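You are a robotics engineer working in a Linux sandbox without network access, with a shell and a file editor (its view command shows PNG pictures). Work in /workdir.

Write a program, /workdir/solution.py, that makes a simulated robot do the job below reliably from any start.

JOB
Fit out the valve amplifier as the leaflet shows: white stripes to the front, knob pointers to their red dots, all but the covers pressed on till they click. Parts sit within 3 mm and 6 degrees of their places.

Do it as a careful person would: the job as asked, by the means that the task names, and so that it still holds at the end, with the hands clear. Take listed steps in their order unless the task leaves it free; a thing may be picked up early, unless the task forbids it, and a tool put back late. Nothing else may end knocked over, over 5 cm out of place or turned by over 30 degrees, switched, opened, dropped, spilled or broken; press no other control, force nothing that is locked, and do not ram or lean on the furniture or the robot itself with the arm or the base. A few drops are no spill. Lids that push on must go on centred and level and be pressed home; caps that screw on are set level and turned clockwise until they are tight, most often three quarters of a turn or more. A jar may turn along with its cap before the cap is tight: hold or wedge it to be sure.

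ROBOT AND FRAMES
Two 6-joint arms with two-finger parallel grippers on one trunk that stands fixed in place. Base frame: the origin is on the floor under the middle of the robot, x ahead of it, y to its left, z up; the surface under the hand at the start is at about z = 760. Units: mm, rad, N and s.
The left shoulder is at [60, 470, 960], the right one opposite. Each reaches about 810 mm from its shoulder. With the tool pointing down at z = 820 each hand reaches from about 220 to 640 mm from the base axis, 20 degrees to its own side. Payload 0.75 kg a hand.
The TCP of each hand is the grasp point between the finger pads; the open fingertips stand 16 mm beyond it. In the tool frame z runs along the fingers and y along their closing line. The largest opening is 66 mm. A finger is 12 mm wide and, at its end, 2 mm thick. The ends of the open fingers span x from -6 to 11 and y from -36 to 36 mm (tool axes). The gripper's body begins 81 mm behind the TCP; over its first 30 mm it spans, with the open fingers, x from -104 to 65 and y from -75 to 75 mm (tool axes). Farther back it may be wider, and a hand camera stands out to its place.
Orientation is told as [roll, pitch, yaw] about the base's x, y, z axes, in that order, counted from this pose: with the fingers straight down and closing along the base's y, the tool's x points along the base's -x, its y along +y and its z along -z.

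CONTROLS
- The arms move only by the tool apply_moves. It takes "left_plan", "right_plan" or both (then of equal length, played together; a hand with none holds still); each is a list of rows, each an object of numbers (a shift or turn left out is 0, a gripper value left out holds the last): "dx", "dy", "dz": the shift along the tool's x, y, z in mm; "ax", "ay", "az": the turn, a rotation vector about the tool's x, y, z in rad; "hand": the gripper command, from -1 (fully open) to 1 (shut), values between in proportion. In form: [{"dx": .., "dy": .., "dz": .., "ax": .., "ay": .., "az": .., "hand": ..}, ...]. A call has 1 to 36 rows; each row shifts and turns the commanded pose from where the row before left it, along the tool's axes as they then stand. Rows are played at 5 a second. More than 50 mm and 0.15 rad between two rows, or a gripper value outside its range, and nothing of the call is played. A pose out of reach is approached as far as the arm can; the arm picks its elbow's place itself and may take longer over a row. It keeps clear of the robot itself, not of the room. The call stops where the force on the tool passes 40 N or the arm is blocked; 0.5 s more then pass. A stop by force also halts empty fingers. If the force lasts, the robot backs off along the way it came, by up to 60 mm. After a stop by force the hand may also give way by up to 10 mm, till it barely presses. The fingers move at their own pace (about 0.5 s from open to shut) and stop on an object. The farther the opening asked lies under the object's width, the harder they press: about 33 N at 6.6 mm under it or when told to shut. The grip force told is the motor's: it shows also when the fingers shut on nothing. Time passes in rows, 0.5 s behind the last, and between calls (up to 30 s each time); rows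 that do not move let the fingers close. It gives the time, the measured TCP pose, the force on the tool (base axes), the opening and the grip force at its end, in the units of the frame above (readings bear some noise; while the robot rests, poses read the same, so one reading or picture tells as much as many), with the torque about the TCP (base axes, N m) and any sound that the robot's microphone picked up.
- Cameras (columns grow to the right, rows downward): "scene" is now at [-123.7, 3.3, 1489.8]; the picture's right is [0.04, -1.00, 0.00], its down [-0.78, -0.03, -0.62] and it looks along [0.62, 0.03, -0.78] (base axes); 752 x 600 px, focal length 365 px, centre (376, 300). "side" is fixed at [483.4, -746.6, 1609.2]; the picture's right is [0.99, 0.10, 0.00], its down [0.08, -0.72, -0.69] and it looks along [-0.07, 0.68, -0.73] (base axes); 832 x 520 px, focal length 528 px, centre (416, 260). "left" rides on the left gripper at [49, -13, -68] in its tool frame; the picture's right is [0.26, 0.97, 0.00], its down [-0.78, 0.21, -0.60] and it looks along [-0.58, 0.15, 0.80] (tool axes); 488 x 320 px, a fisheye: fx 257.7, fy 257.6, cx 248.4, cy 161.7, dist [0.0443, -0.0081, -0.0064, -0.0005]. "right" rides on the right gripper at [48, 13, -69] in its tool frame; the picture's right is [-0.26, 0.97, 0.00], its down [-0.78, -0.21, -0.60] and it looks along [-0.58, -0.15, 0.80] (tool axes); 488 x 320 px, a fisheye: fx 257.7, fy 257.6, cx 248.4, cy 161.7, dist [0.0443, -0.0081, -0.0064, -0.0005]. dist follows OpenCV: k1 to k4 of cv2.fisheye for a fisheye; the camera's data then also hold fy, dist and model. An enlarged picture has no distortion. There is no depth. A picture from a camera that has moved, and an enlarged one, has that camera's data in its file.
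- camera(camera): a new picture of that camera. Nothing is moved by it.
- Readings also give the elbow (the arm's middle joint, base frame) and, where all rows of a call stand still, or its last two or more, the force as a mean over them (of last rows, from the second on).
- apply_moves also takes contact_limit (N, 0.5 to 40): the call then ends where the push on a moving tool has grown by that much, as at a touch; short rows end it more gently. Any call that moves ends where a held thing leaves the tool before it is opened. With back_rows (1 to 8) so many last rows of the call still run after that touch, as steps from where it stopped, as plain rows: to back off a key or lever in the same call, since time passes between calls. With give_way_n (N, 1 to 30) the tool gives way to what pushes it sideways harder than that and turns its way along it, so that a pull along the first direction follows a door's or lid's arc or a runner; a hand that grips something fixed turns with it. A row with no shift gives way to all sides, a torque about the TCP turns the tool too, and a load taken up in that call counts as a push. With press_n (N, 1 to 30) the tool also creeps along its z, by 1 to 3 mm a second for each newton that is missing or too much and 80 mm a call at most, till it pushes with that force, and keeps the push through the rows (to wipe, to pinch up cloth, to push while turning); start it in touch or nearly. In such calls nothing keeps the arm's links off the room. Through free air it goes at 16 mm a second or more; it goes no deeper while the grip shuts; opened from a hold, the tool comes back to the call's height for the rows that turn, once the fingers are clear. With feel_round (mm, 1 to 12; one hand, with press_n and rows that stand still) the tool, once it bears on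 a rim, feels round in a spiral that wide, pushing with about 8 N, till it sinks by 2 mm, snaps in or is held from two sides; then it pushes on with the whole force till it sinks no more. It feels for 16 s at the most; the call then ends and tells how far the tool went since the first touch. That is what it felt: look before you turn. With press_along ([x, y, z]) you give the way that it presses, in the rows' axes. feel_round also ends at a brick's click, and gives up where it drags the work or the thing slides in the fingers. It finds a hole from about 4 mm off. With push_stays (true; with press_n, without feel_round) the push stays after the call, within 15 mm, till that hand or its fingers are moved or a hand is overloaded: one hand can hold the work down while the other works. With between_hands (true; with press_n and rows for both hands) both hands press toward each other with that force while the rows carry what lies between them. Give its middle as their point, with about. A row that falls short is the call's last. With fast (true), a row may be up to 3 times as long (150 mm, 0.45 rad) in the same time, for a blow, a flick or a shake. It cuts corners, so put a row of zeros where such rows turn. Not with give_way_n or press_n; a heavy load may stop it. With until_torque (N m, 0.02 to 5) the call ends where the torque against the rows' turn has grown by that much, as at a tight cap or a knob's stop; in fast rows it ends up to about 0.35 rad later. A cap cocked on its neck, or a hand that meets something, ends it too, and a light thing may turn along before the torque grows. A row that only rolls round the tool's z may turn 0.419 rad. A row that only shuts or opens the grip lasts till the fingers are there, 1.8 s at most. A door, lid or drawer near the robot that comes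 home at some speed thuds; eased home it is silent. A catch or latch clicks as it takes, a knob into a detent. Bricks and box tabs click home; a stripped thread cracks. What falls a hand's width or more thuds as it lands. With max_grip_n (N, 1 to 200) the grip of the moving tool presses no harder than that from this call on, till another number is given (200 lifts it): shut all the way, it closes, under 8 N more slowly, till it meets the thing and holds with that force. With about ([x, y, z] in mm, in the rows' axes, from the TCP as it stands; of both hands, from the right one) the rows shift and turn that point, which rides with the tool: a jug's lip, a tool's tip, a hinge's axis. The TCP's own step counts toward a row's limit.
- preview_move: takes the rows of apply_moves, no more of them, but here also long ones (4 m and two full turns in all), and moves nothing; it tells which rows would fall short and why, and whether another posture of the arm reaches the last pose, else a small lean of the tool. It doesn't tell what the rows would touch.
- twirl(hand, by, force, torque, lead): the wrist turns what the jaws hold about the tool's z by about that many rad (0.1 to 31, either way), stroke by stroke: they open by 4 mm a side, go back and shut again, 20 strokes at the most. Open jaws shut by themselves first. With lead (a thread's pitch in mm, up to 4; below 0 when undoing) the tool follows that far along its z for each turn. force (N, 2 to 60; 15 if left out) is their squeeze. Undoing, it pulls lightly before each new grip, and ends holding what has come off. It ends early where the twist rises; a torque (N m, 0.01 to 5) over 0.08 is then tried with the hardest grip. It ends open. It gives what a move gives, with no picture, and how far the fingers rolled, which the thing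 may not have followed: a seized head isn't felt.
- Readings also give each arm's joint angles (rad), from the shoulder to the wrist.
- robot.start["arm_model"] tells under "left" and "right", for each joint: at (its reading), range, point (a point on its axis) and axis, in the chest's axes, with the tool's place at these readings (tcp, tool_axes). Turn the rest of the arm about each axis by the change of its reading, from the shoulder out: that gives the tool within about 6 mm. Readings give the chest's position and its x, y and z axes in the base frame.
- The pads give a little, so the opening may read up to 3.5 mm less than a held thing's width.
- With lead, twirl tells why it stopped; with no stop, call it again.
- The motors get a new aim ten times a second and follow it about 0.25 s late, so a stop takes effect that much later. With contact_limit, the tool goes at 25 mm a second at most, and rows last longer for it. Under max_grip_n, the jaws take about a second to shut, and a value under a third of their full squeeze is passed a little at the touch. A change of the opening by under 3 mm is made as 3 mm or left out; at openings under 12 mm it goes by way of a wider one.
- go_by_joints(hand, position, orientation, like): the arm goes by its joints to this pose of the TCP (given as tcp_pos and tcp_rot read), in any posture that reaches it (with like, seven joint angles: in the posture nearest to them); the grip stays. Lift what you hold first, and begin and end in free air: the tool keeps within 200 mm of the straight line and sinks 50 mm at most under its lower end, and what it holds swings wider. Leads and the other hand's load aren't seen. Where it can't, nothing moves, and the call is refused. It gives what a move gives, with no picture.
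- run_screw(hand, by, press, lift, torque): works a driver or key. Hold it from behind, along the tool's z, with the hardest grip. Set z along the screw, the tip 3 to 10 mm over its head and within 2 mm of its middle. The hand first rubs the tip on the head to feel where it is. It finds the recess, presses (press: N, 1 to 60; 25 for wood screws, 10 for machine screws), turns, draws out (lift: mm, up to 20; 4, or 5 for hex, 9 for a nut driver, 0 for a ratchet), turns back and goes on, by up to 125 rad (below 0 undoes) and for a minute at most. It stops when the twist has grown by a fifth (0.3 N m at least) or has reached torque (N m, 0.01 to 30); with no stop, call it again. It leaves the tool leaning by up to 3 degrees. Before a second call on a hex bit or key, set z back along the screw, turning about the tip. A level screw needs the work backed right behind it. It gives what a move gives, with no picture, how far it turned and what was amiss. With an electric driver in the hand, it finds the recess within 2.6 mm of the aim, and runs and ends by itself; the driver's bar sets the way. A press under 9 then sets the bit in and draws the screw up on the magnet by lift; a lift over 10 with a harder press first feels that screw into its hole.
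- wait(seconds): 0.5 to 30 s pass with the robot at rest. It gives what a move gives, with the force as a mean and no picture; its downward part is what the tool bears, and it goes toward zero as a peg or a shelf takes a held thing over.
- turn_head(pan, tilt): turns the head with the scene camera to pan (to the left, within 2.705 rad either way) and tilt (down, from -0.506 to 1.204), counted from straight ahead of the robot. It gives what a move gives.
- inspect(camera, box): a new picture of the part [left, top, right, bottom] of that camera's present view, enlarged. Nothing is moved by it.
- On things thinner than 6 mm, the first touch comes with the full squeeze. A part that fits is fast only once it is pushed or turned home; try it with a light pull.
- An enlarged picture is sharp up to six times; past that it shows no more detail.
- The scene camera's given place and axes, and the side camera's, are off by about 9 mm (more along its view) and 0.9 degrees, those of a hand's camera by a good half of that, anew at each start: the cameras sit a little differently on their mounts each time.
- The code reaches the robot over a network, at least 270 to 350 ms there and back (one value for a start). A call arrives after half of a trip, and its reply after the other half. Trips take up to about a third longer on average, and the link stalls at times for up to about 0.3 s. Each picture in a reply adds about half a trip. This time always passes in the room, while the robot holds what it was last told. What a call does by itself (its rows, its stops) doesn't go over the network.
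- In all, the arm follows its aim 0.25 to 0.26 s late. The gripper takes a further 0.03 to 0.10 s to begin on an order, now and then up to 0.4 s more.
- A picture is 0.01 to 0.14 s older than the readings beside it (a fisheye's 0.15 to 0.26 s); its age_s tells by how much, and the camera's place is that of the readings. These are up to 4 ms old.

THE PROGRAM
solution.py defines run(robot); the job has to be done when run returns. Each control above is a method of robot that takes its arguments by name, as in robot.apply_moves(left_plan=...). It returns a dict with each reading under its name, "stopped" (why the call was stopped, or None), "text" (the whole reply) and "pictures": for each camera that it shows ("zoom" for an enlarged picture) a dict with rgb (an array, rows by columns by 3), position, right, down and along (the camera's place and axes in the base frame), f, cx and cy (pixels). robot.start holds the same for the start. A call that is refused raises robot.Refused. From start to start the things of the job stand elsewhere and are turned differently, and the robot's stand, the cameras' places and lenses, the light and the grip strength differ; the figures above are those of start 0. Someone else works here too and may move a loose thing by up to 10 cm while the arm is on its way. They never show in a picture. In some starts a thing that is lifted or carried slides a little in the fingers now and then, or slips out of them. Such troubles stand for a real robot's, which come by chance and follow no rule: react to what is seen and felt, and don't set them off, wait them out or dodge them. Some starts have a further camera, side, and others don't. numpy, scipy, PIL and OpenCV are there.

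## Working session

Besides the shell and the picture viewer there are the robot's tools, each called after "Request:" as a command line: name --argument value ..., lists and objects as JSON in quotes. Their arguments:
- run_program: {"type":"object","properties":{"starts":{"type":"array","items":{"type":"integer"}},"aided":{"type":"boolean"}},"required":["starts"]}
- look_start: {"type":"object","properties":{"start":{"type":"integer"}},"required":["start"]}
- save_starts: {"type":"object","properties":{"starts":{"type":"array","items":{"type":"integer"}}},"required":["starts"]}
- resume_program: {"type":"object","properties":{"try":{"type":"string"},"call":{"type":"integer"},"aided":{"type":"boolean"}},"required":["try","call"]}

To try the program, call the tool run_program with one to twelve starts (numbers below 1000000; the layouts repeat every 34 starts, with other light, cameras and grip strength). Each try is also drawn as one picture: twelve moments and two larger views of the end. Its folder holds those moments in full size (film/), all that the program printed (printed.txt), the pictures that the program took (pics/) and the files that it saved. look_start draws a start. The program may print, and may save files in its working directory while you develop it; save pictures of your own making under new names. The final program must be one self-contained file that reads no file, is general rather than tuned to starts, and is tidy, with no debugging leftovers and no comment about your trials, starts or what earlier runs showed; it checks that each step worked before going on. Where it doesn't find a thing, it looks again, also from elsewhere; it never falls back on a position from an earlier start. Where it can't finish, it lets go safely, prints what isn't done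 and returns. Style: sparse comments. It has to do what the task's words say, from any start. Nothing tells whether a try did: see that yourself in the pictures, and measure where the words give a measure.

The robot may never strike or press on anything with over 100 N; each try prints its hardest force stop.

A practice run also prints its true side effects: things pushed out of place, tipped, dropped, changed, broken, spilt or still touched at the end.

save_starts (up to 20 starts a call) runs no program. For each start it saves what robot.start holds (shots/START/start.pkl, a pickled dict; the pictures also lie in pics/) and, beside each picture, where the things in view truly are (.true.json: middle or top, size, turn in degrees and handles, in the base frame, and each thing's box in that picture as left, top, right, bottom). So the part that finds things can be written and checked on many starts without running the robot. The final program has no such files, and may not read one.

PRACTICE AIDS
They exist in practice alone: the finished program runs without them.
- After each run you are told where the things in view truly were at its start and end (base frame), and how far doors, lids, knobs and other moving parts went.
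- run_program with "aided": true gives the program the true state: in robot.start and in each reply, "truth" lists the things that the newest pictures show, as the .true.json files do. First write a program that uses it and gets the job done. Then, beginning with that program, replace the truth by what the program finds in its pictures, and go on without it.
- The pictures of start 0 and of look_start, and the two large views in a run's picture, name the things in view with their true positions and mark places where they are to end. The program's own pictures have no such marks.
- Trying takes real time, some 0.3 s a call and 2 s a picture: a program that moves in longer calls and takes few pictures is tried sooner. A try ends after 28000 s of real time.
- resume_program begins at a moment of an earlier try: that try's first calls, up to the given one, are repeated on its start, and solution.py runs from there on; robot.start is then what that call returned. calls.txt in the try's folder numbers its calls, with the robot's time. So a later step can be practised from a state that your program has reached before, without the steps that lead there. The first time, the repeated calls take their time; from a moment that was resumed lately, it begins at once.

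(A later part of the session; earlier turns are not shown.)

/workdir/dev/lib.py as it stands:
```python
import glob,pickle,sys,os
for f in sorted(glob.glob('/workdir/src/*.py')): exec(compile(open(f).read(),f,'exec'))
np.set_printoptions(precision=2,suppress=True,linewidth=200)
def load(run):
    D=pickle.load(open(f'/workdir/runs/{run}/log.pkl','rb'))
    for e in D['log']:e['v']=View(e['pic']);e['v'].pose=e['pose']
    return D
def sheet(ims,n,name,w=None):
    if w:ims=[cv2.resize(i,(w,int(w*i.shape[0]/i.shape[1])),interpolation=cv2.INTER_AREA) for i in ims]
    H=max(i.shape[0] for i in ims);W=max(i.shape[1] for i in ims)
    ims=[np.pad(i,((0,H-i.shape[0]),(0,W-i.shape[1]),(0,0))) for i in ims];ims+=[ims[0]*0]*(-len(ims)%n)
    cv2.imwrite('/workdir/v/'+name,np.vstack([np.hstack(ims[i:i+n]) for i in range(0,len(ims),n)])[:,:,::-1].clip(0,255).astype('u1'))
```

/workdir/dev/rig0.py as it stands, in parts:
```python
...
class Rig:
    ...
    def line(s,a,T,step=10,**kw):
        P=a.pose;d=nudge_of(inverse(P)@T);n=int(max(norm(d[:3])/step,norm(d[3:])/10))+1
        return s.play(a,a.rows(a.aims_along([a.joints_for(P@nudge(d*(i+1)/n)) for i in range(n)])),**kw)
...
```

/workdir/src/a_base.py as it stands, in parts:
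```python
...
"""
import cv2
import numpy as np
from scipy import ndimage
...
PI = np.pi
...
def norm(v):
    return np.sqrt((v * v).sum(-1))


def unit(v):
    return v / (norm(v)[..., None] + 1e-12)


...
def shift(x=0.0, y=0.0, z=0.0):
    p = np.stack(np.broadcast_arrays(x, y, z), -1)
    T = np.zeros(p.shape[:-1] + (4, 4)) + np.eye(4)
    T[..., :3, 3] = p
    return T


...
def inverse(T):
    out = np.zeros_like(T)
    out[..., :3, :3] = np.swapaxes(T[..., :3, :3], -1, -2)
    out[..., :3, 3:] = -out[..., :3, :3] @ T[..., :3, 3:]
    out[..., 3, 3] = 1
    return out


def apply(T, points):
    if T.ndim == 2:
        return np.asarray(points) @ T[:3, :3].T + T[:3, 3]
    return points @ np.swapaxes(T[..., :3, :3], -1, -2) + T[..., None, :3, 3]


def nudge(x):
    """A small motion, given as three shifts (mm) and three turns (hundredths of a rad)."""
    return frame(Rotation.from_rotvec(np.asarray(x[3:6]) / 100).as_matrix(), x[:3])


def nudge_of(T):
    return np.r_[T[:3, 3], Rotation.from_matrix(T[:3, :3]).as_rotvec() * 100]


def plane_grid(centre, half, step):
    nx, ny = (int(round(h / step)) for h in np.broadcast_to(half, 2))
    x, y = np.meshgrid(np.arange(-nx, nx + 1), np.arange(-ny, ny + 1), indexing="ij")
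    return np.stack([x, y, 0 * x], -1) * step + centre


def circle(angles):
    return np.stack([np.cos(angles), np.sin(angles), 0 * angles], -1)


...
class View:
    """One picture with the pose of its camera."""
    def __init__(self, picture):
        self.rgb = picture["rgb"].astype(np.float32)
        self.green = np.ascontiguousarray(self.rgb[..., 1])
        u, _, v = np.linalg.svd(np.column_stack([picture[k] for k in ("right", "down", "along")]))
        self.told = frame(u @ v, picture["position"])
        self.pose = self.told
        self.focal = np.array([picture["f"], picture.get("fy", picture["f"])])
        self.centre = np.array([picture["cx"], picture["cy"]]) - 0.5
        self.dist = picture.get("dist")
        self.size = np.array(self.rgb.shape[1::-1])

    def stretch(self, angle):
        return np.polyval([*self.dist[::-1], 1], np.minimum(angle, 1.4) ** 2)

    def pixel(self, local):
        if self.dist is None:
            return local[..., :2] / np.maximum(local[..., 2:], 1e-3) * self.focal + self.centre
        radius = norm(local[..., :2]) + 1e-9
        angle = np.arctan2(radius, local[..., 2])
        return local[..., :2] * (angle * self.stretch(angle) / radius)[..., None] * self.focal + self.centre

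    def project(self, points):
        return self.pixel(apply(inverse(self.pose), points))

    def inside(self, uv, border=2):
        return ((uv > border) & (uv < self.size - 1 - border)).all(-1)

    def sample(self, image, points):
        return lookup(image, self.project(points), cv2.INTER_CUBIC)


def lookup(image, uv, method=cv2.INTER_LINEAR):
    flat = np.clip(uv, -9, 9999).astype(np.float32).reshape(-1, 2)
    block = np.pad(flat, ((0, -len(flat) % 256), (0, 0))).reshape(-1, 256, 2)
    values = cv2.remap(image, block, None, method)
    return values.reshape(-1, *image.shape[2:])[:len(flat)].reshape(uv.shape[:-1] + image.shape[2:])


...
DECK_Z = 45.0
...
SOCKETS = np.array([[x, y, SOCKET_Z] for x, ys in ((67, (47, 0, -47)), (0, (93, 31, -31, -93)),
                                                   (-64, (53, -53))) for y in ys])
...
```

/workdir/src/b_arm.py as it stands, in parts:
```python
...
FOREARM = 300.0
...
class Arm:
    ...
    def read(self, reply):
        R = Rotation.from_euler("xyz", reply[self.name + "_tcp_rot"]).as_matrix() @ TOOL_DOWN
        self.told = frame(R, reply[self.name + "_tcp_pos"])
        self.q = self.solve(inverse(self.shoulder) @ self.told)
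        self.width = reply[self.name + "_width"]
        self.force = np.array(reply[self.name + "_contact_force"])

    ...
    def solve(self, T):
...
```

View /workdir/v/s.png

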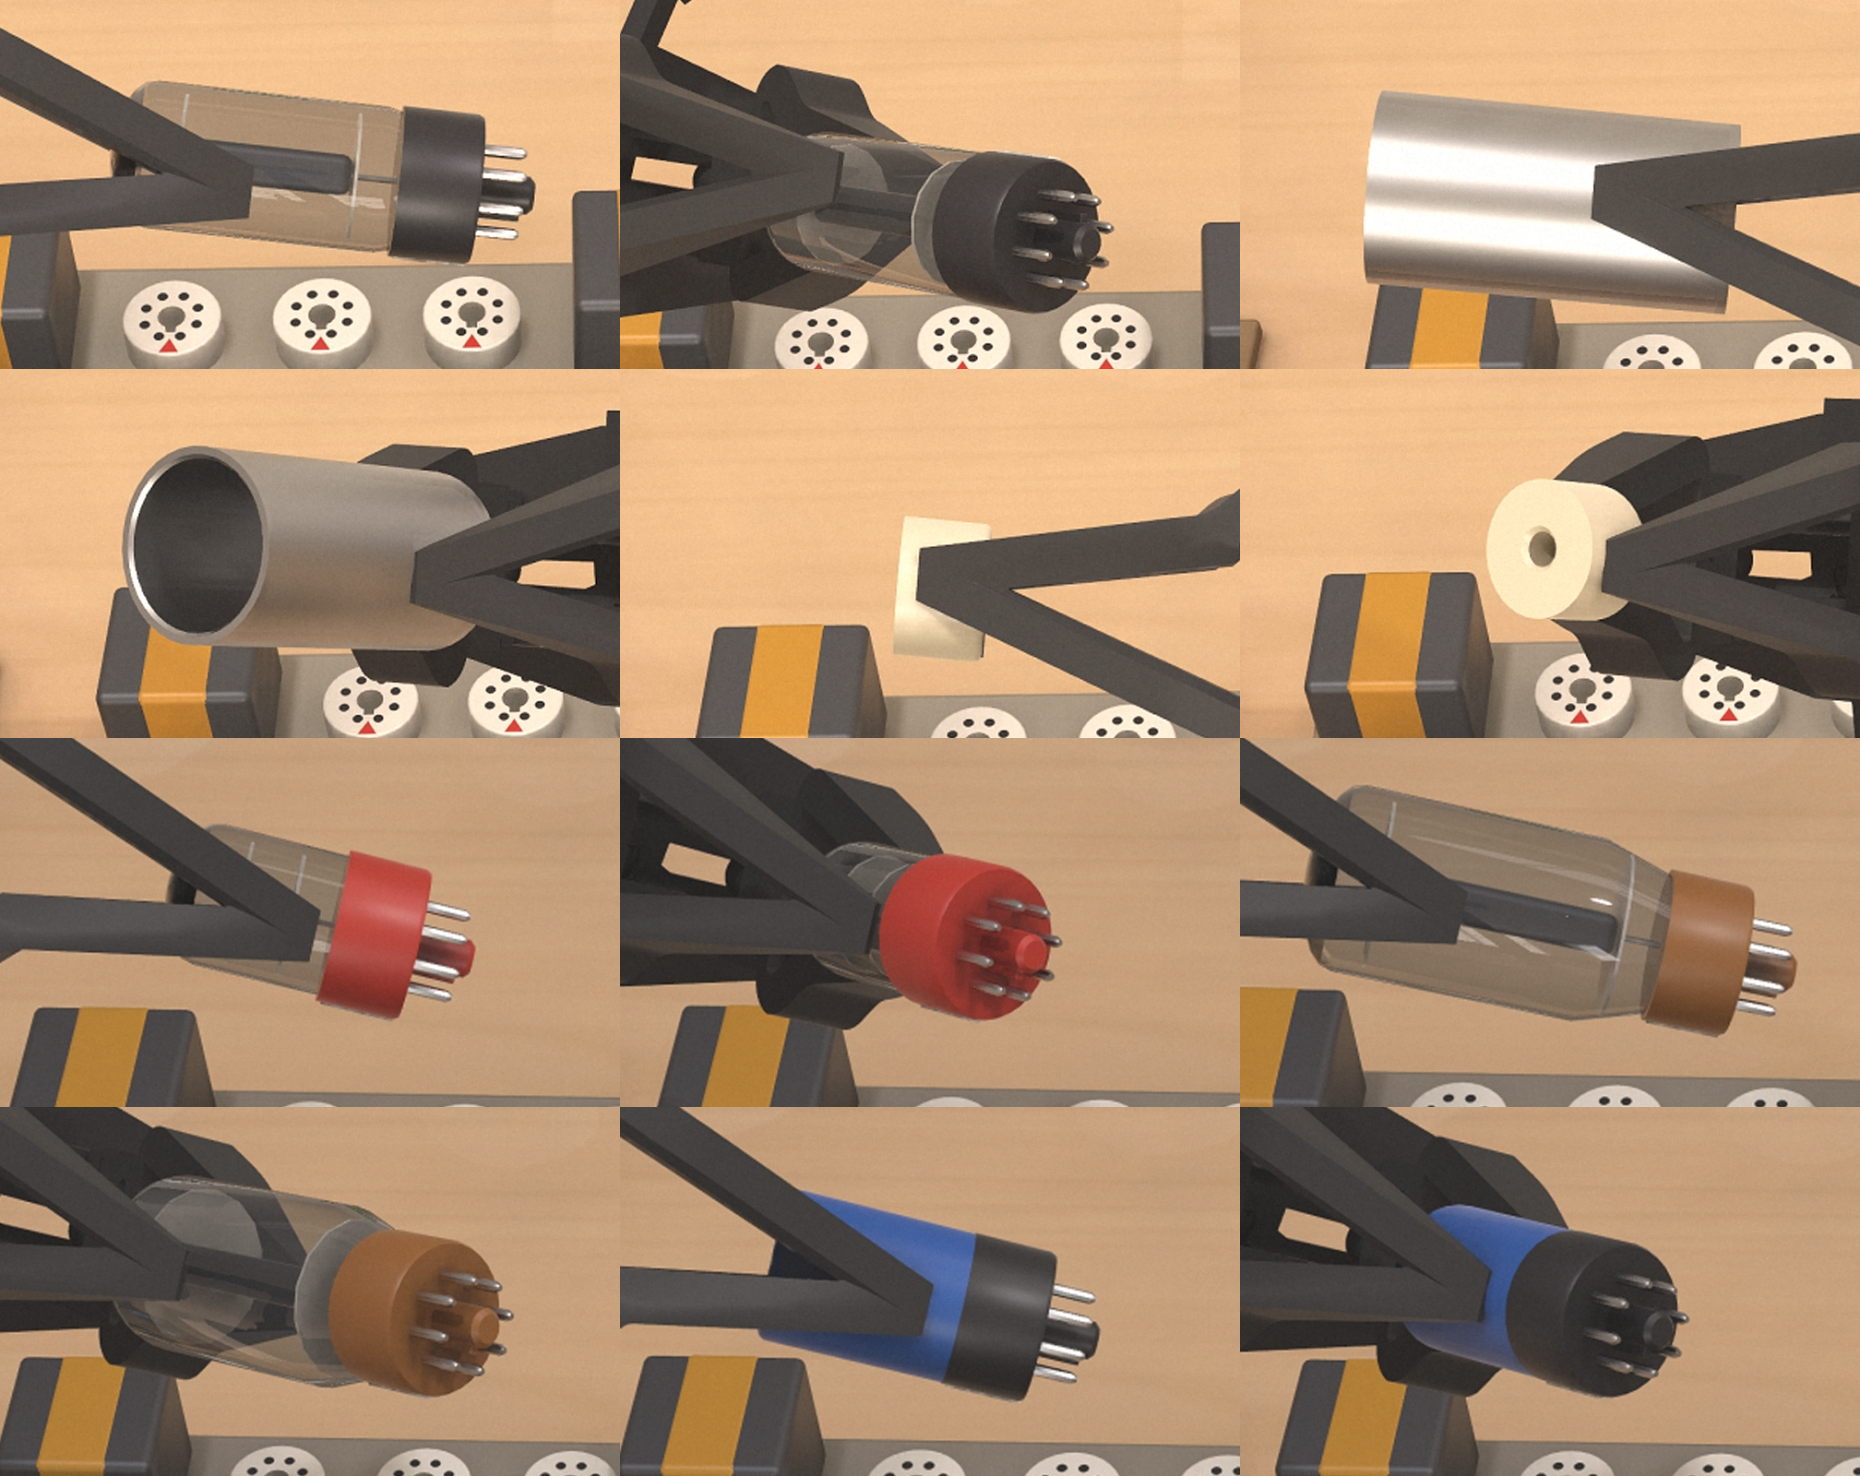

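```bash
cd /workdir && cat > src/c_parts.py <<'E'
# ---------------------------------------------------------------- solids

class Solid:
    """An upright box with rounded vertical edges; without flat sides it is a cylinder."""

    def __init__(self, pose, low, high, radius=0.0, half=(0, 0)):
        self.pose = pose @ shift(z=(low + high) / 2)
        self.into = inverse(self.pose)
        self.centre = self.pose[:3, 3]
        self.half = np.array([*half, (high - low) / 2])
        self.radius = radius
        self.reach = np.hypot(norm(self.half[:2]) + radius, self.half[2])

    def distance(self, points):
        x, y, z = np.moveaxis(abs(apply(self.into, points)) - self.half, -1, 0)
        return corner_distance(corner_distance(x, y) - self.radius, z)

    def surface(self, step):
        if self.radius:
            ring = self.radius * circle(np.linspace(0, 2 * PI, int(7 * self.radius / step) + 4, endpoint=False))
            heights = np.linspace(-self.half[2], self.half[2], int(2 * self.half[2] / step) + 2)
            points = [ring + z * Z for z in heights] + [ring[::2] / 2 + z * Z for z in heights[[0, -1]]]
            return apply(self.pose, np.concatenate(points))
        axes = [np.linspace(-h, h, int(2 * h / step) + 2) for h in self.half]
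        grid = np.stack(np.meshgrid(*axes), -1).reshape(-1, 3)
        return apply(self.pose, grid[np.isclose(abs(grid), self.half).any(1)])


def corner_distance(a, b):
    return np.minimum(np.maximum(a, b), 0) + np.sqrt(np.maximum(a, 0) ** 2 + np.maximum(b, 0) ** 2)


def block(pose, x, y, z):
    return Solid(pose @ shift(sum(x) / 2, sum(y) / 2), *z, half=((x[1] - x[0]) / 2, (y[1] - y[0]) / 2))


def distance_to(solids, points, limit=40.0):
    flat = points.reshape(-1, 3)
    result = np.full(len(flat), limit)
    square = (flat * flat).sum(1)
    for solid in solids:
        near = np.flatnonzero(square - 2 * flat @ solid.centre < (solid.reach + limit) ** 2 - solid.centre @ solid.centre)
        result[near] = np.minimum(result[near], solid.distance(flat[near]))
    return result.reshape(points.shape[:-1])


class Fingers:
    DEPTH = np.array([-72, -55, -40, -20, 0, 8, 16])
    BACK = np.array([-20, -27, -24, -17, -8, -4.5, -1.5])
    FRONT = np.array([20, 29, 25, 17.5, 11.5, 10, 8.5])
    THICKNESS = np.array([31, 28, 25, 18, 9.5, 6, 2.5])

    def __init__(self, pose, opening):
        self.pose, self.into, self.gap = pose, inverse(pose), opening / 2
        self.centre, self.reach = apply(pose, -35 * Z), 80

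    def section(self, z):
        return (np.interp(z, self.DEPTH, table) for table in (self.BACK, self.FRONT, self.THICKNESS))

    def distance(self, points):
        x, y, z = np.moveaxis(apply(self.into, points), -1, 0)
        back, front, thickness = self.section(z)
        across = np.maximum(self.gap - abs(y), (abs(y) - self.gap - thickness) * 0.92)
        return corner_distance(corner_distance(np.maximum(back - x, x - front) * 0.93, across), abs(z + 28) - 44)

    def surface(self, step):
        points = []
        for z in (16, 11, 6, 0, -7, -14, -22, -30, -39, -48, -58):
            back, front, thickness = self.section(z)
            points += [[x, side * (self.gap + t), z] for x in np.linspace(back, front, int((front - back) / step) + 3)
                       for t in (0, thickness) for side in (1, -1)]
        return apply(self.pose, points)


def gripper_solids(pose, opening):
    return [Fingers(pose, opening),
            block(pose, (-34, 28), (-76, 76), (-97, -71)),
            block(pose, (-114, 20), (-25, 25), (-135, -94)),
            block(pose, (28, 65), (-25, 25), (-100, -69)),
            Solid(pose, -232, -132, 34)]


def arm_solids(arm, q):
    links = arm.links(q + arm.offsets)
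    return [block(arm.base @ links[1], (-30, 30), (-40, 40), (0, 300)),
            Solid(arm.base @ links[2], -70, FOREARM + 20, 42)]


TRANSFORMERS = np.array([[68, y, DECK_Z] for y in (104, -104)])
SHAFTS = np.array([[-66, y, DECK_Z] for y in (108, 0, -108)])
CHASSIS = ([Solid(shift(), 0, DECK_Z, half=(100, 135))]
           + [Solid(shift(*p), -13, 0, 15) for p in SOCKETS]
           + [Solid(shift(*p), 0, 43, half=(24, 24)) for p in TRANSFORMERS]
           + [Solid(shift(*p), 0, 15, 4) for p in SHAFTS])


# ---------------------------------------------------------------- the parts

class Round:
    """A kind of part that is turned about its z. Its x points to the stripe or pointer."""

    def __init__(self, name, profile):
        self.name = name
        self.z, self.r = np.array([row[:2] for row in profile], float).T
        self.colours = np.array([row[2] for row in profile[:-1]])
        self.length, self.radius = self.z[-1], self.r.max()
        self.slopes = unit(np.stack([np.diff(self.z), -np.diff(self.r)], -1))
        self.sharp = (self.colours[1:] != self.colours[:-1]) | ((self.slopes[1:] * self.slopes[:-1]).sum(1) < 0.5)

    def solids(self, pose):
        pins = [Solid(pose, 0, self.z[0], 10)] if self.z[0] else []
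        return [Solid(pose, self.z[0], self.length, self.radius)] + pins

    def facing(self, eye, angles):
        """The cosine between each band's normal and the way to the eye, by band and angle."""
        out = circle(angles) @ eye - self.r[:-1, None]
        return (self.slopes[:, :1] * out + self.slopes[:, 1:] * (eye[2] - self.z[:-1, None])) / norm(eye)

    def outline(self, eye):
        """Points on the edges that an eye at this place sees, and the edges' directions."""
        angles = np.linspace(0, 2 * PI, 40, endpoint=False)
        seen = self.facing(eye, angles) > 0
        k, a = np.nonzero((seen[1:] ^ seen[:-1]) | (seen[1:] & self.sharp[:, None]))
        points = [circle(angles[a]) * self.r[k + 1, None] + self.z[k + 1, None] * Z]
        ways = [circle(angles[a] + PI / 2)]
        for k in np.flatnonzero(np.diff(self.z) > 3):
            cosine = (self.r[k] - self.slopes[k, 1] / self.slopes[k, 0] * (eye[2] - self.z[k])) / (norm(eye[:2]) + 1e-6)
            if abs(cosine) < 0.97:
                for out in circle(np.arctan2(eye[1], eye[0]) + np.array([1, -1]) * np.arccos(cosine)):
                    a, b = (out * self.r[j] + self.z[j] * Z for j in (k, k + 1))
                    points.append(along_edge(a, b, eye))
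                    ways.append(unit(b - a) + 0 * points[-1])
        return np.concatenate(points), np.concatenate(ways)


def along_edge(a, b, eye):
    count = int(norm(np.cross(b - a, unit(eye - a))) / 2.3) + 1
    return a + (b - a) * ((np.arange(count) + 0.5) / count)[:, None]


class Box:
    name, length, radius = "transformer cover", 48.0, 27.0

    def solids(self, pose):
        return [Solid(pose, 0, self.length, half=(self.radius, self.radius))]

    def outline(self, eye):
        half = np.array([self.radius, self.radius, self.length / 2])
        middle, points, ways = half[2] * Z, [], []
        faces = [sign * axis for axis in (X, Y, Z) for sign in (1, -1)]
        for i, m in enumerate(faces):
            for n in faces[:i - i % 2]:
                if max((eye - middle - m * half) @ m, (eye - middle - n * half) @ n) > 0:
                    way = np.cross(m, n)
                    a, b = (middle + (m + n + end * way) * (half - 0.25) for end in (0.93, -0.93))
                    points.append(along_edge(a, b, eye))
                    ways.append(way + 0 * points[-1])
        return np.concatenate(points), np.concatenate(ways)


def valve(name, length, radius, colour):
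    neck = [(27.6, min(radius, 14.5), "glass")] + ([(42, radius, "glass")] if radius > 15 else [])
    dome = [(length - drop, share * radius, "dome") for drop, share in ((5.5, 0.86), (2.4, 0.62), (0.6, 0.3), (0, 0))]
    return Round(name, [(11, 0, colour), (11, 15, colour), (27.5, 15, "glass"), *neck,
                        (length - 9, radius, "glass"), *dome])


COVER = Box()
CAPACITOR = Round("capacitor", [(11, 0, "black"), (11, 15, "black"), (27.5, 15, "blue"), (62.8, 15, "blue"),
                                (64, 13.8, "blue"), (64, 10.5, "steel"), (64, 0, "")])
RECTIFIER = valve("rectifier valve", 95, 18, "brown")
POWER = valve("power valve", 83, 14.5, "black")
DRIVER = valve("driver valve", 59, 13.75, "red")
KNOB = Round("amplifier knob", [(0, 0, "cream"), (0, 13.5, "cream"), (16.4, 12.8, "cream"), (17, 12, "cream"), (17, 0, "")])
SHIELD = Round("valve shield", [(0, 0, "hollow"), (0, 16.8, "steel"), (0, 18.5, "steel"), (68, 18.5, "steel"),
                                (68, 6.8, "hollow"), (68, 0, "")])


class Part:
    def __init__(self, kind, pose):
        self.kind, self.pose = kind, pose
        self.keyed = kind in (COVER, SHIELD)

    @property
    def centre(self):
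        return apply(self.pose, self.kind.length / 2 * Z)

    @property
    def upright(self):
        return abs(self.pose[2, 2]) > 0.85

    def solids(self):
        return self.kind.solids(self.pose)


E
cat > src/d_vision.py <<'E'
# ---------------------------------------------------------------- measuring a part

RAY_STEPS = 1.5 * 1.2 ** np.arange(34)


def in_sight(view, points, solids):
    """Which points the camera sees past these solids and the robot."""
    eye = view.pose[:3, 3]
    steps = RAY_STEPS[RAY_STEPS < norm(eye - points).min(initial=999) - 25]
    rays = points[:, None] + unit(eye - points)[:, None] * steps[:, None]
    free = distance_to(solids + view.robot, rays, 8.0) > 0.3 + 0.012 * steps
    return free.all(1) & view.inside(view.project(points), 3)


def edge_peaks(view, uv, normals, scale, reach):
    """The places (mm) and strengths of the best few edges across each point."""
    steps = np.arange(-reach, reach + 1e-6, max(0.6 / np.median(scale), reach / 45))
    tensor = lookup(view.edges, uv[:, None] + (normals * scale[:, None])[:, None] * steps[:, None])
    nx, ny = normals.T[..., None]
    size = np.sqrt(tensor[..., 2]) + 1e-6
    response = (tensor[..., 0] * (nx * nx - ny * ny) + tensor[..., 1] * 2 * nx * ny) / size
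    a, b, c = response[:, :-2], response[:, 1:-1], response[:, 2:]
    agreement = np.clip(b / size[:, 1:-1], 0, 1)
    strength = (b > a) * (b >= c) * agreement ** 3 * b * b / (b * b + 0.03 ** 2)
    place = steps[1:-1] + (steps[1] - steps[0]) * np.clip((a - c) / 2 / np.minimum(a - 2 * b + c, -1e-9), -1, 1)
    best = np.argsort(-strength, 1)[:, :4]
    return np.take_along_axis(place, best, 1), np.take_along_axis(strength, best, 1)


def edge_evidence(kind, pose, view, solids, axes, reach):
    points, ways = kind.outline(apply(inverse(pose), view.pose[:3, 3]))
    points, ways = apply(pose, points), ways @ pose[:3, :3].T
    seen = in_sight(view, points, solids)
    if seen.sum() < 8:
        return None
    points, ways = points[seen], ways[seen]
    across = unit(np.cross(ways, view.pose[:3, 3] - points))
    uv = view.project(points)
    normals = unit(view.project(points + 0.1 * ways) - uv)[:, ::-1] * [1, -1]
    scale = ((view.project(points + 0.1 * across) - uv) * normals).sum(1) * 10
    place, strength = edge_peaks(view, uv, normals * np.sign(scale)[:, None], abs(scale), reach)
    R = axes[:3, :3]
    effect = np.c_[across @ R, np.cross(points - axes[:3, 3], across) @ R / 100]
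    return effect, across @ view.pose[:3, :2], place, strength, np.hypot(0.35, 0.6 / scale)


def fit_edges(kind, pose, views, solids, axes, spread):
    """Moves a part until its outline meets the edges in the views.

    spread tells how far it is expected to be off, along and about the given axes.
    Returns the pose, the share of the outline that was found and how many of its points were in sight.
    """
    rng = np.random.default_rng(0)
    spread = np.r_[spread, np.repeat([view.slack for view in views], 2)]
    start, x = inverse(axes) @ pose, np.zeros(len(spread))
    wide = 2 * spread[:3].max() + 3
    for reach, tries in ((wide, 48), (min(wide, 5), 12), (2.5, 1)):
        found = [(i, e) for i, view in enumerate(views) if (e := edge_evidence(kind, pose, view, solids, axes, reach))]
        if not found:
            return pose, 0.0, 0
        effect = np.concatenate([np.c_[e[0], np.kron(np.eye(len(views))[i], e[1])] for i, e in found])
        place, strength, noise = (np.concatenate([e[k] for _, e in found]) for k in (2, 3, 4))
        place = (place + (effect[:, :6] @ x[:6])[:, None]).astype(np.float32)
        guesses = x + rng.normal(size=(tries, len(x))) * spread * np.linspace(0, 1.3 * reach / wide, tries)[:, None]
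        for blur in (0.22 * reach, 0.15 * reach, 0.1 * reach, 0.06 * reach, 0.03 * reach, 0, 0):
            variance = (noise ** 2 + blur ** 2).astype(np.float32)[:, None]
            pull = strength * np.exp(-(place - (guesses @ effect.T).astype(np.float32)[..., None]) ** 2 / 2 / variance)
            weight = 0.25 * pull / variance
            normal = (effect.T * weight.sum(2)[:, None]) @ effect + np.diag(spread ** -2.0)
            guesses = np.linalg.solve(normal, ((weight * place).sum(2) @ effect)[..., None])[..., 0]
        support = pull.max(2).sum(1)
        best = np.argmax(support - 2 * ((guesses / spread) ** 2).sum(1))
        x = guesses[best]
        pose = axes @ nudge(x) @ start
    return pose, support[best] / len(noise), len(noise)


E
python3 - <<'E'
import re
s=open('/workdir/src/a_base.py').read()
s=s.replace('''import cv2
import numpy''','''from functools import cached_property

import cv2
import numpy''')
s=s.replace('''        self.size = np.array(self.rgb.shape[1::-1])
''','''        self.size = np.array(self.rgb.shape[1::-1])
        self.robot = []
        self.slack = 1.0

    @cached_property
    def edges(self):
        """The structure tensor of the picture: xx - yy, 2 xy and xx + yy."""
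        smooth = cv2.GaussianBlur(np.log(self.rgb + 25), (0, 0), 0.7)
        dx, dy = (cv2.Sobel(smooth, -1, *order, scale=0.125) for order in ((1, 0), (0, 1)))
        xx, yy, xy = (dx * dx).sum(2), (dy * dy).sum(2), (dx * dy).sum(2)
        return np.dstack([xx - yy, 2 * xy, xx + yy])
''')
open('/workdir/src/a_base.py','w').write(s)
E
cat >> dev/lib.py <<'E'

KINDS_BY={k.name:k for k in(COVER,CAPACITOR,RECTIFIER,POWER,DRIVER,KNOB,SHIELD)}
_load=load
def load(run):
    D=_load(run)
    for e in D['log']:e['v'].robot=sum([gripper_solids(T,w) for T,w in zip(e['tools'],e['widths'])],[])
    return D
def overlay(v,items,solids=[],crop=None,out=400):
    im=v.rgb;o=np.zeros(2);k=1
    if crop is not None:
        c,size=crop;uv=v.project(c);h=size/2/norm(c-v.pose[:3,3])*v.focal[0];o=uv-h;k=out/2/h
        im=cv2.warpAffine(im,np.array([[k,0,-o[0]*k],[0,k,-o[1]*k]]),(out,out),flags=cv2.INTER_CUBIC)
    im=np.ascontiguousarray(im.clip(0,255).astype('u1'))
    for kind,pose in items:
        p=apply(pose,kind.outline(apply(inverse(pose),v.pose[:3,3]))[0]);p=p[in_sight(v,p,solids)]
        for u in (v.project(p)-o)*k:cv2.circle(im,tuple(int(x*8) for x in u),7,(0,255,0),-1,cv2.LINE_AA,3)
    return im
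E
cat > /tmp/a.py <<'E'
exec(open('/workdir/dev/lib.py').read())
import time
ims=[]
for r in('009_start11','009_start17'):
    D=load(r)
    for name,k in KINDS_BY.items():
        es=[e for e in D['log'] if e['tag'] in('show '+name,'held '+name)]
        if not es or k is COVER:continue
        i=0 if es[0]['cam']=='left' else 1
        H=inverse(es[1]['tools'][i])@es[1]['part']@shift(z=-k.length/2)
        vs=[]
        for e in es:
            v=e['v'];v.pose=inverse(e['tools'][i])@v.pose;v.robot=gripper_solids(shift(),e['widths'][i]+2);v.slack=.3 if e['cam']!='scene' else 1.5;vs.append(v)
        t=time.time();P,sc,n=fit_edges(k,H,vs,[],shift(3,0,8),[3,1,3,2,6,2]);print(name,nudge_of(P@inverse(H)),sc,n,time.time()-t)
        for v in vs[:2]:
            v.slack=.01
            P1,sc,n=fit_edges(k,P,[v],[],shift(3,0,8),[1,1,1,.5,.5,.5]);print('   ',(P1-P)[:3,3],sc,n)
            ims.append(overlay(v,[(k,P1)],crop=(apply(P,Z*k.length*(.55 if v is vs[1] else .65)),k.length*.7+25),out=470))
sheet(ims,4,'s.png')
E
python3 /tmp/a.py
```

```text
power valve [-4.59  1.13 -0.25  1.61 -1.42 -0.17] 0.509698979972801 417 0.12449073791503906
    [-0.06  0.17 -0.02] 0.41482599453450186 155
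    [0.21 0.24 0.57] 0.601133353413336 132
amplifier knob [-2.46 -0.75 -2.01 -0.74 -0.66  0.02] 0.6359607466768571 151 0.1047208309173584
    [ 0.09 -0.1  -0.17] 0.7669041358275388 48
    [-1.54 -0.08  0.63] 0.6062983592323545 42
valve shield [-0.76 -1.32  0.3  -0.35  0.63  0.09] 0.7556711158976414 333 0.10950350761413574
    [ 0.03 -0.21 -0.02] 0.7710668608308163 110
    [-1.43  0.21 -0.09] 0.8304758167007413 87
capacitor [-0.13  0.48 -0.96 -0.43 -0.97 -0.02] 0.5572769027244311 296 0.0964055061340332
    [-0.21  0.05  0.34] 0.5648135980997434 109
    [ 0.46  0.5  -0.03] 0.6408925592910079 86
rectifier valve [-1.13  0.79 -3.01 -1.78 -2.55 -0.1 ] 0.5290655667293934 482 0.10538625717163086
    [ 0.03  0.09 -0.04] 0.38594226505709606 183
    [-0.16  0.19  1.28] 0.595635447908184 157
driver valve [-1.59  0.46 -2.49 -0.51  0.01 -0.03] 0.4919217851846729 364 0.10160946846008301
    [-0.32  0.22 -0.02] 0.41910582944604163 135
    [-0.19  0.16  1.72] 0.556597839722214 113
```

View /workdir/v/s.png

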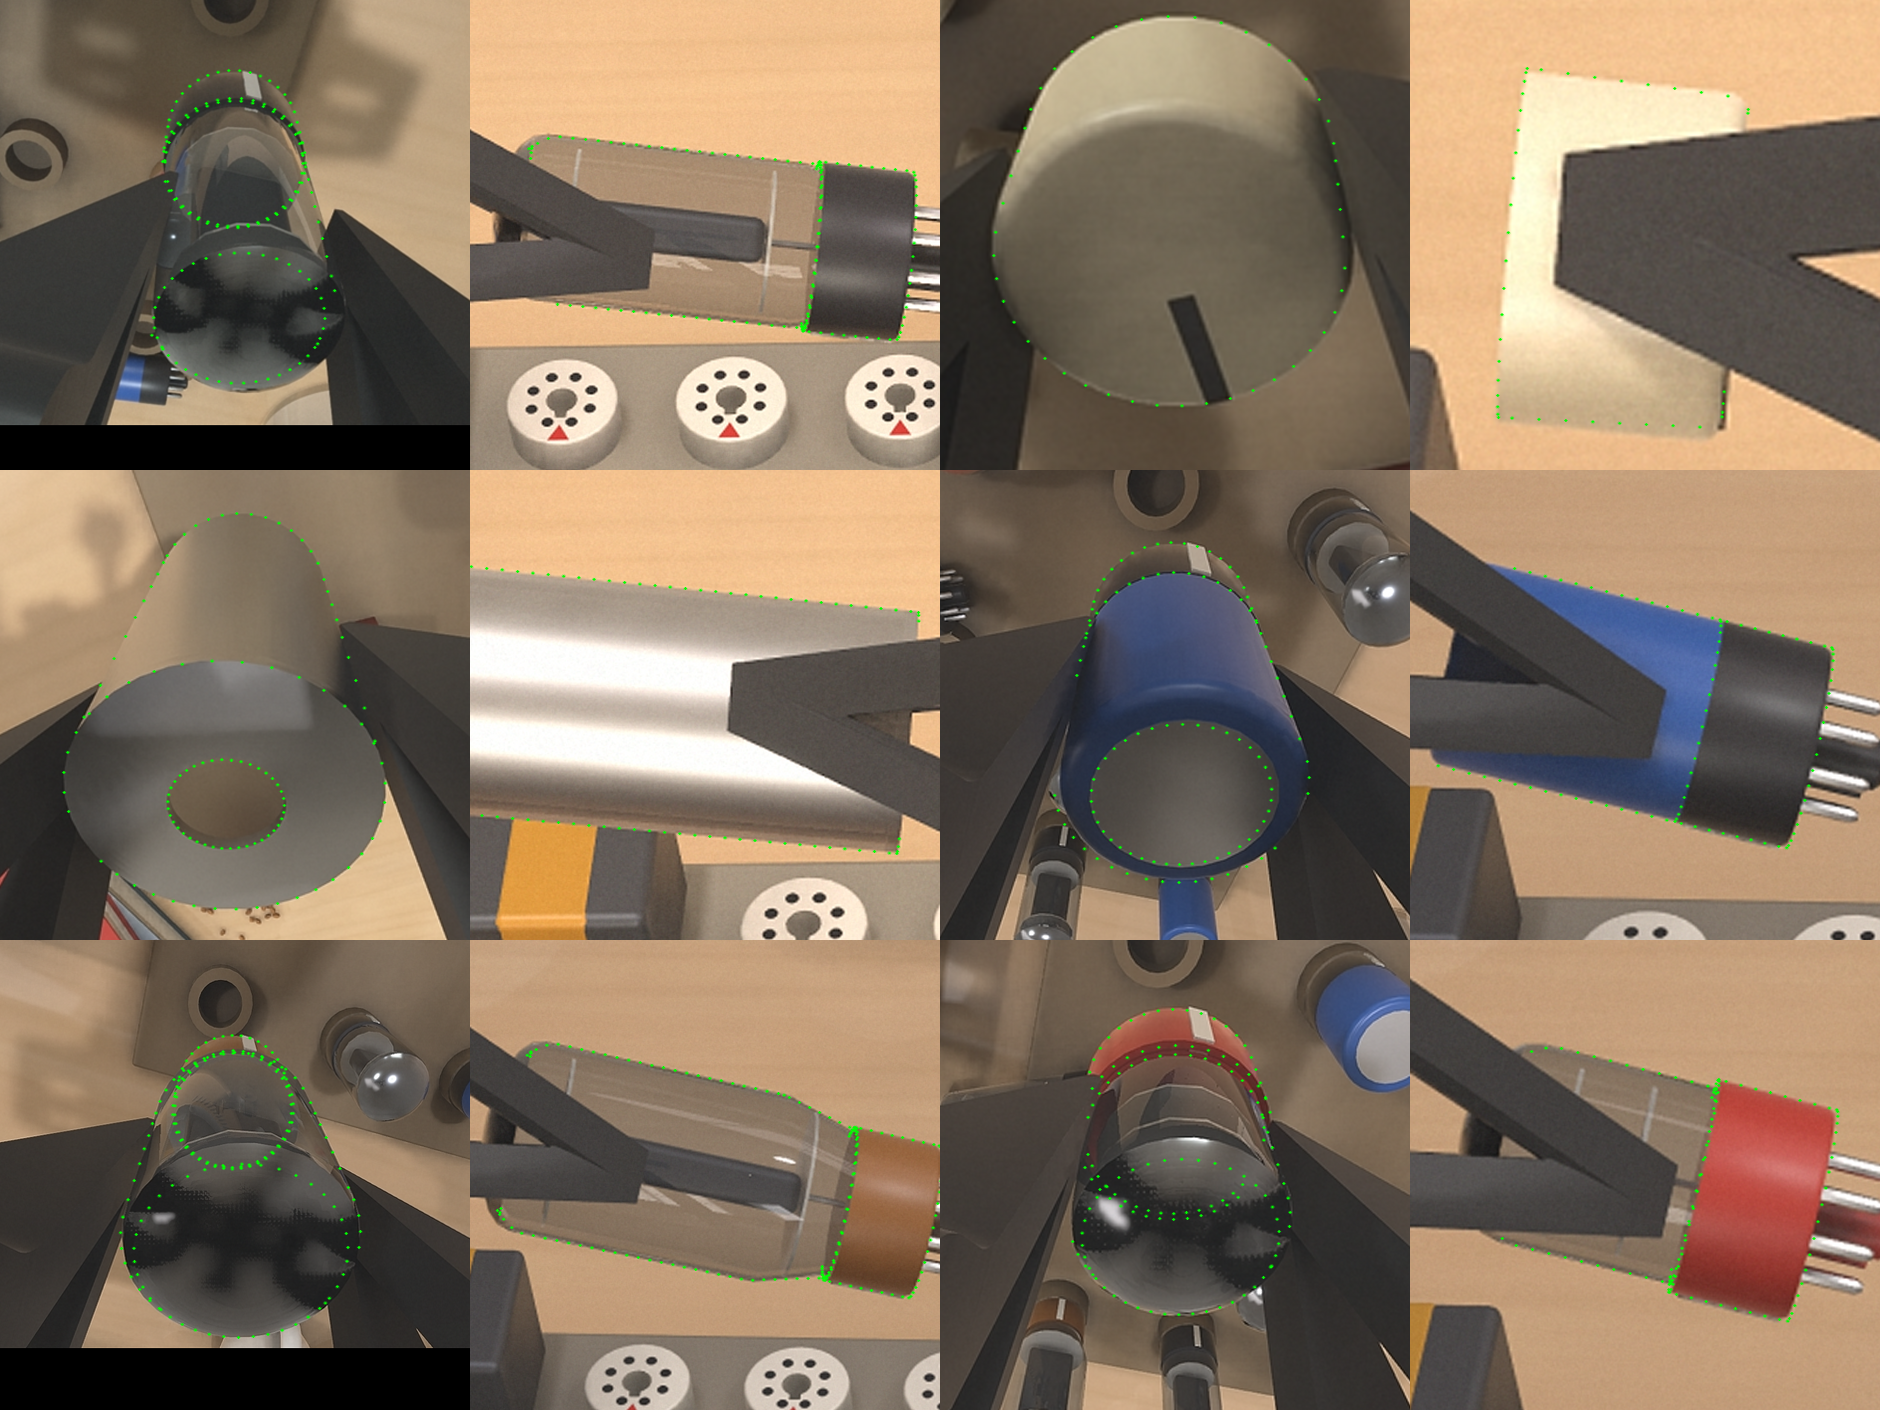

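```bash
cd /workdir && cat > /tmp/a.py <<'E'
exec(open('/workdir/dev/lib.py').read())
def val(name,c):
    def f(p):
        L,r,zb,drop,sh,rb=p
        neck=[(42 if r>15.5 else 30.4,r,'glass')]
        dome=[(L-drop*a,sh*r*b,'dome') for a,b in((1,1),(.48,.75),(.13,.4),(0,0))]
        return Round(name,[(11,0,c),(11,rb,c),(zb,rb,'glass'),*neck,(L-drop-2.5,r,'glass'),*dome])
    return f
F={'power valve':(val('p','black'),[83,14.5,27.5,6,.94,15]),'driver valve':(val('p','red'),[59,13.75,27.5,6,.94,15]),'rectifier valve':(val('p','red'),[95,18,27.5,6,.94,15]),
'capacitor':(lambda p:Round('c',[(11,0,'black'),(11,p[3],'black'),(p[1],p[3],'blue'),(p[0]-p[4],p[3],'blue'),(p[0],p[3]-p[4],'blue'),(p[0],p[2],'steel'),(p[0],0,'')]),[63.5,27.5,10.5,15,1.5]),
'amplifier knob':(lambda p:Round('k',[(0,0,'c'),(0,p[0],'c'),(p[2]-p[3],p[1],'c'),(p[2],p[1]-p[3],'c'),(p[2],0,'')]),[13.5,13.2,17,.7]),
'valve shield':(lambda p:Round('s',[(0,0,'hollow'),(0,p[0],'steel'),(0,p[1],'steel'),(p[2],p[1],'steel'),(p[2],p[3],'hollow'),(p[2],0,'')]),[16.8,18.5,68,6.8])}
ims=[]
for r in('009_start11','009_start17'):
    D=load(r)
    for name,k in KINDS_BY.items():
        es=[e for e in D['log'] if e['tag'] in('show '+name,'held '+name)]
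        if not es or k is COVER:continue
        i=0 if es[0]['cam']=='left' else 1
        H=inverse(es[1]['tools'][i])@es[1]['part']@shift(z=-k.length/2)
        vs=[]
        for e in es:
            v=e['v'];v.pose=inverse(e['tools'][i])@v.pose;v.robot=gripper_solids(shift(),e['widths'][i]+2);v.slack=.3 if e['cam']!='scene' else 1.5;vs.append(v)
        f,p=F[name];p=np.array(p,float)
        P,sc,n=fit_edges(f(p),H,vs,[],shift(3,0,8),[3,1,3,2,6,2])
        def S(p):return fit_edges(f(p),P,vs,[],shift(3,0,8),[.5,.5,.5,1,1,1])
        sc=S(p)[1]
        for st in(.5,.5,.25,.12):
            for j in range(len(p)):
                for sg in(1,-1):
                    q=p.copy();q[j]+=sg*st*(.06 if .8<p[j]<1.01 and 'valve' in name[-5:] else 1);P1,s1,_=S(q)
                    if s1>sc:sc,p,P=s1,q,P1;break
        print(name,p,sc);k=f(p)
        if name.endswith('valve'):
          for v in vs[:2]:
            v.slack=.01
            P1,sc,n=fit_edges(k,P,[v],[],shift(3,0,8),[1,1,1,.5,.5,.5])
            ims.append(overlay(v,[(k,P1)],crop=(apply(P,Z*k.length*(.55 if v is vs[1] else .65)),k.length*.7+25),out=400))
sheet(ims,3,'s.png')
E
time python3 /tmp/a.py
```

```text
power valve [83.62 14.5  26.87  6.13  0.98 14.87] 0.6753646359284248
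amplifier knob [13.5  13.58 16.5   0.7 ] 0.7407405982534924
valve shield [16.93 18.5  68.    6.93] 0.7678403966705302
capacitor [63.13 27.   11.   14.75  1.62] 0.7885575117422303
rectifier valve [95.13 17.88 27.13  6.    0.97 14.75] 0.6885028863463978
driver valve [59.12 13.75 26.88  6.5   0.96 14.75] 0.7142032869516732
real	0m7.180s
user	0m7.110s
sys	0m0.243s
```

```bash
cd /workdir && cat > /tmp/a.py <<'E'
exec(open('/workdir/dev/lib.py').read())
ims=[]
for n in (1,3,14,20,27,31):
    s=pickle.load(open(f'shots/{n}/start.pkl','rb'));v=View(s['pictures']['scene'])
    g=plane_grid(np.array([560,0,760.]),(400,800),1.8)[::-1,::-1];im=np.ascontiguousarray(v.sample(v.rgb,g).clip(0,255).astype('u1'))
    for x in range(200,1000,100):
        r=int((960-x)/1.8);cv2.line(im,(0,r),(2000,r),(0,255,255),1);cv2.putText(im,str(x),(0,r),0,.4,(255,0,0))
    for y in range(-600,700,200):
        r=int((800-y)/1.8);cv2.line(im,(r,0),(r,2000),(0,255,255),1);cv2.putText(im,str(y),(r,440),0,.4,(255,0,0))
    ims.append(im)
sheet(ims,2,'s.png')
E
python3 /tmp/a.py
```

```text
(no output)
```

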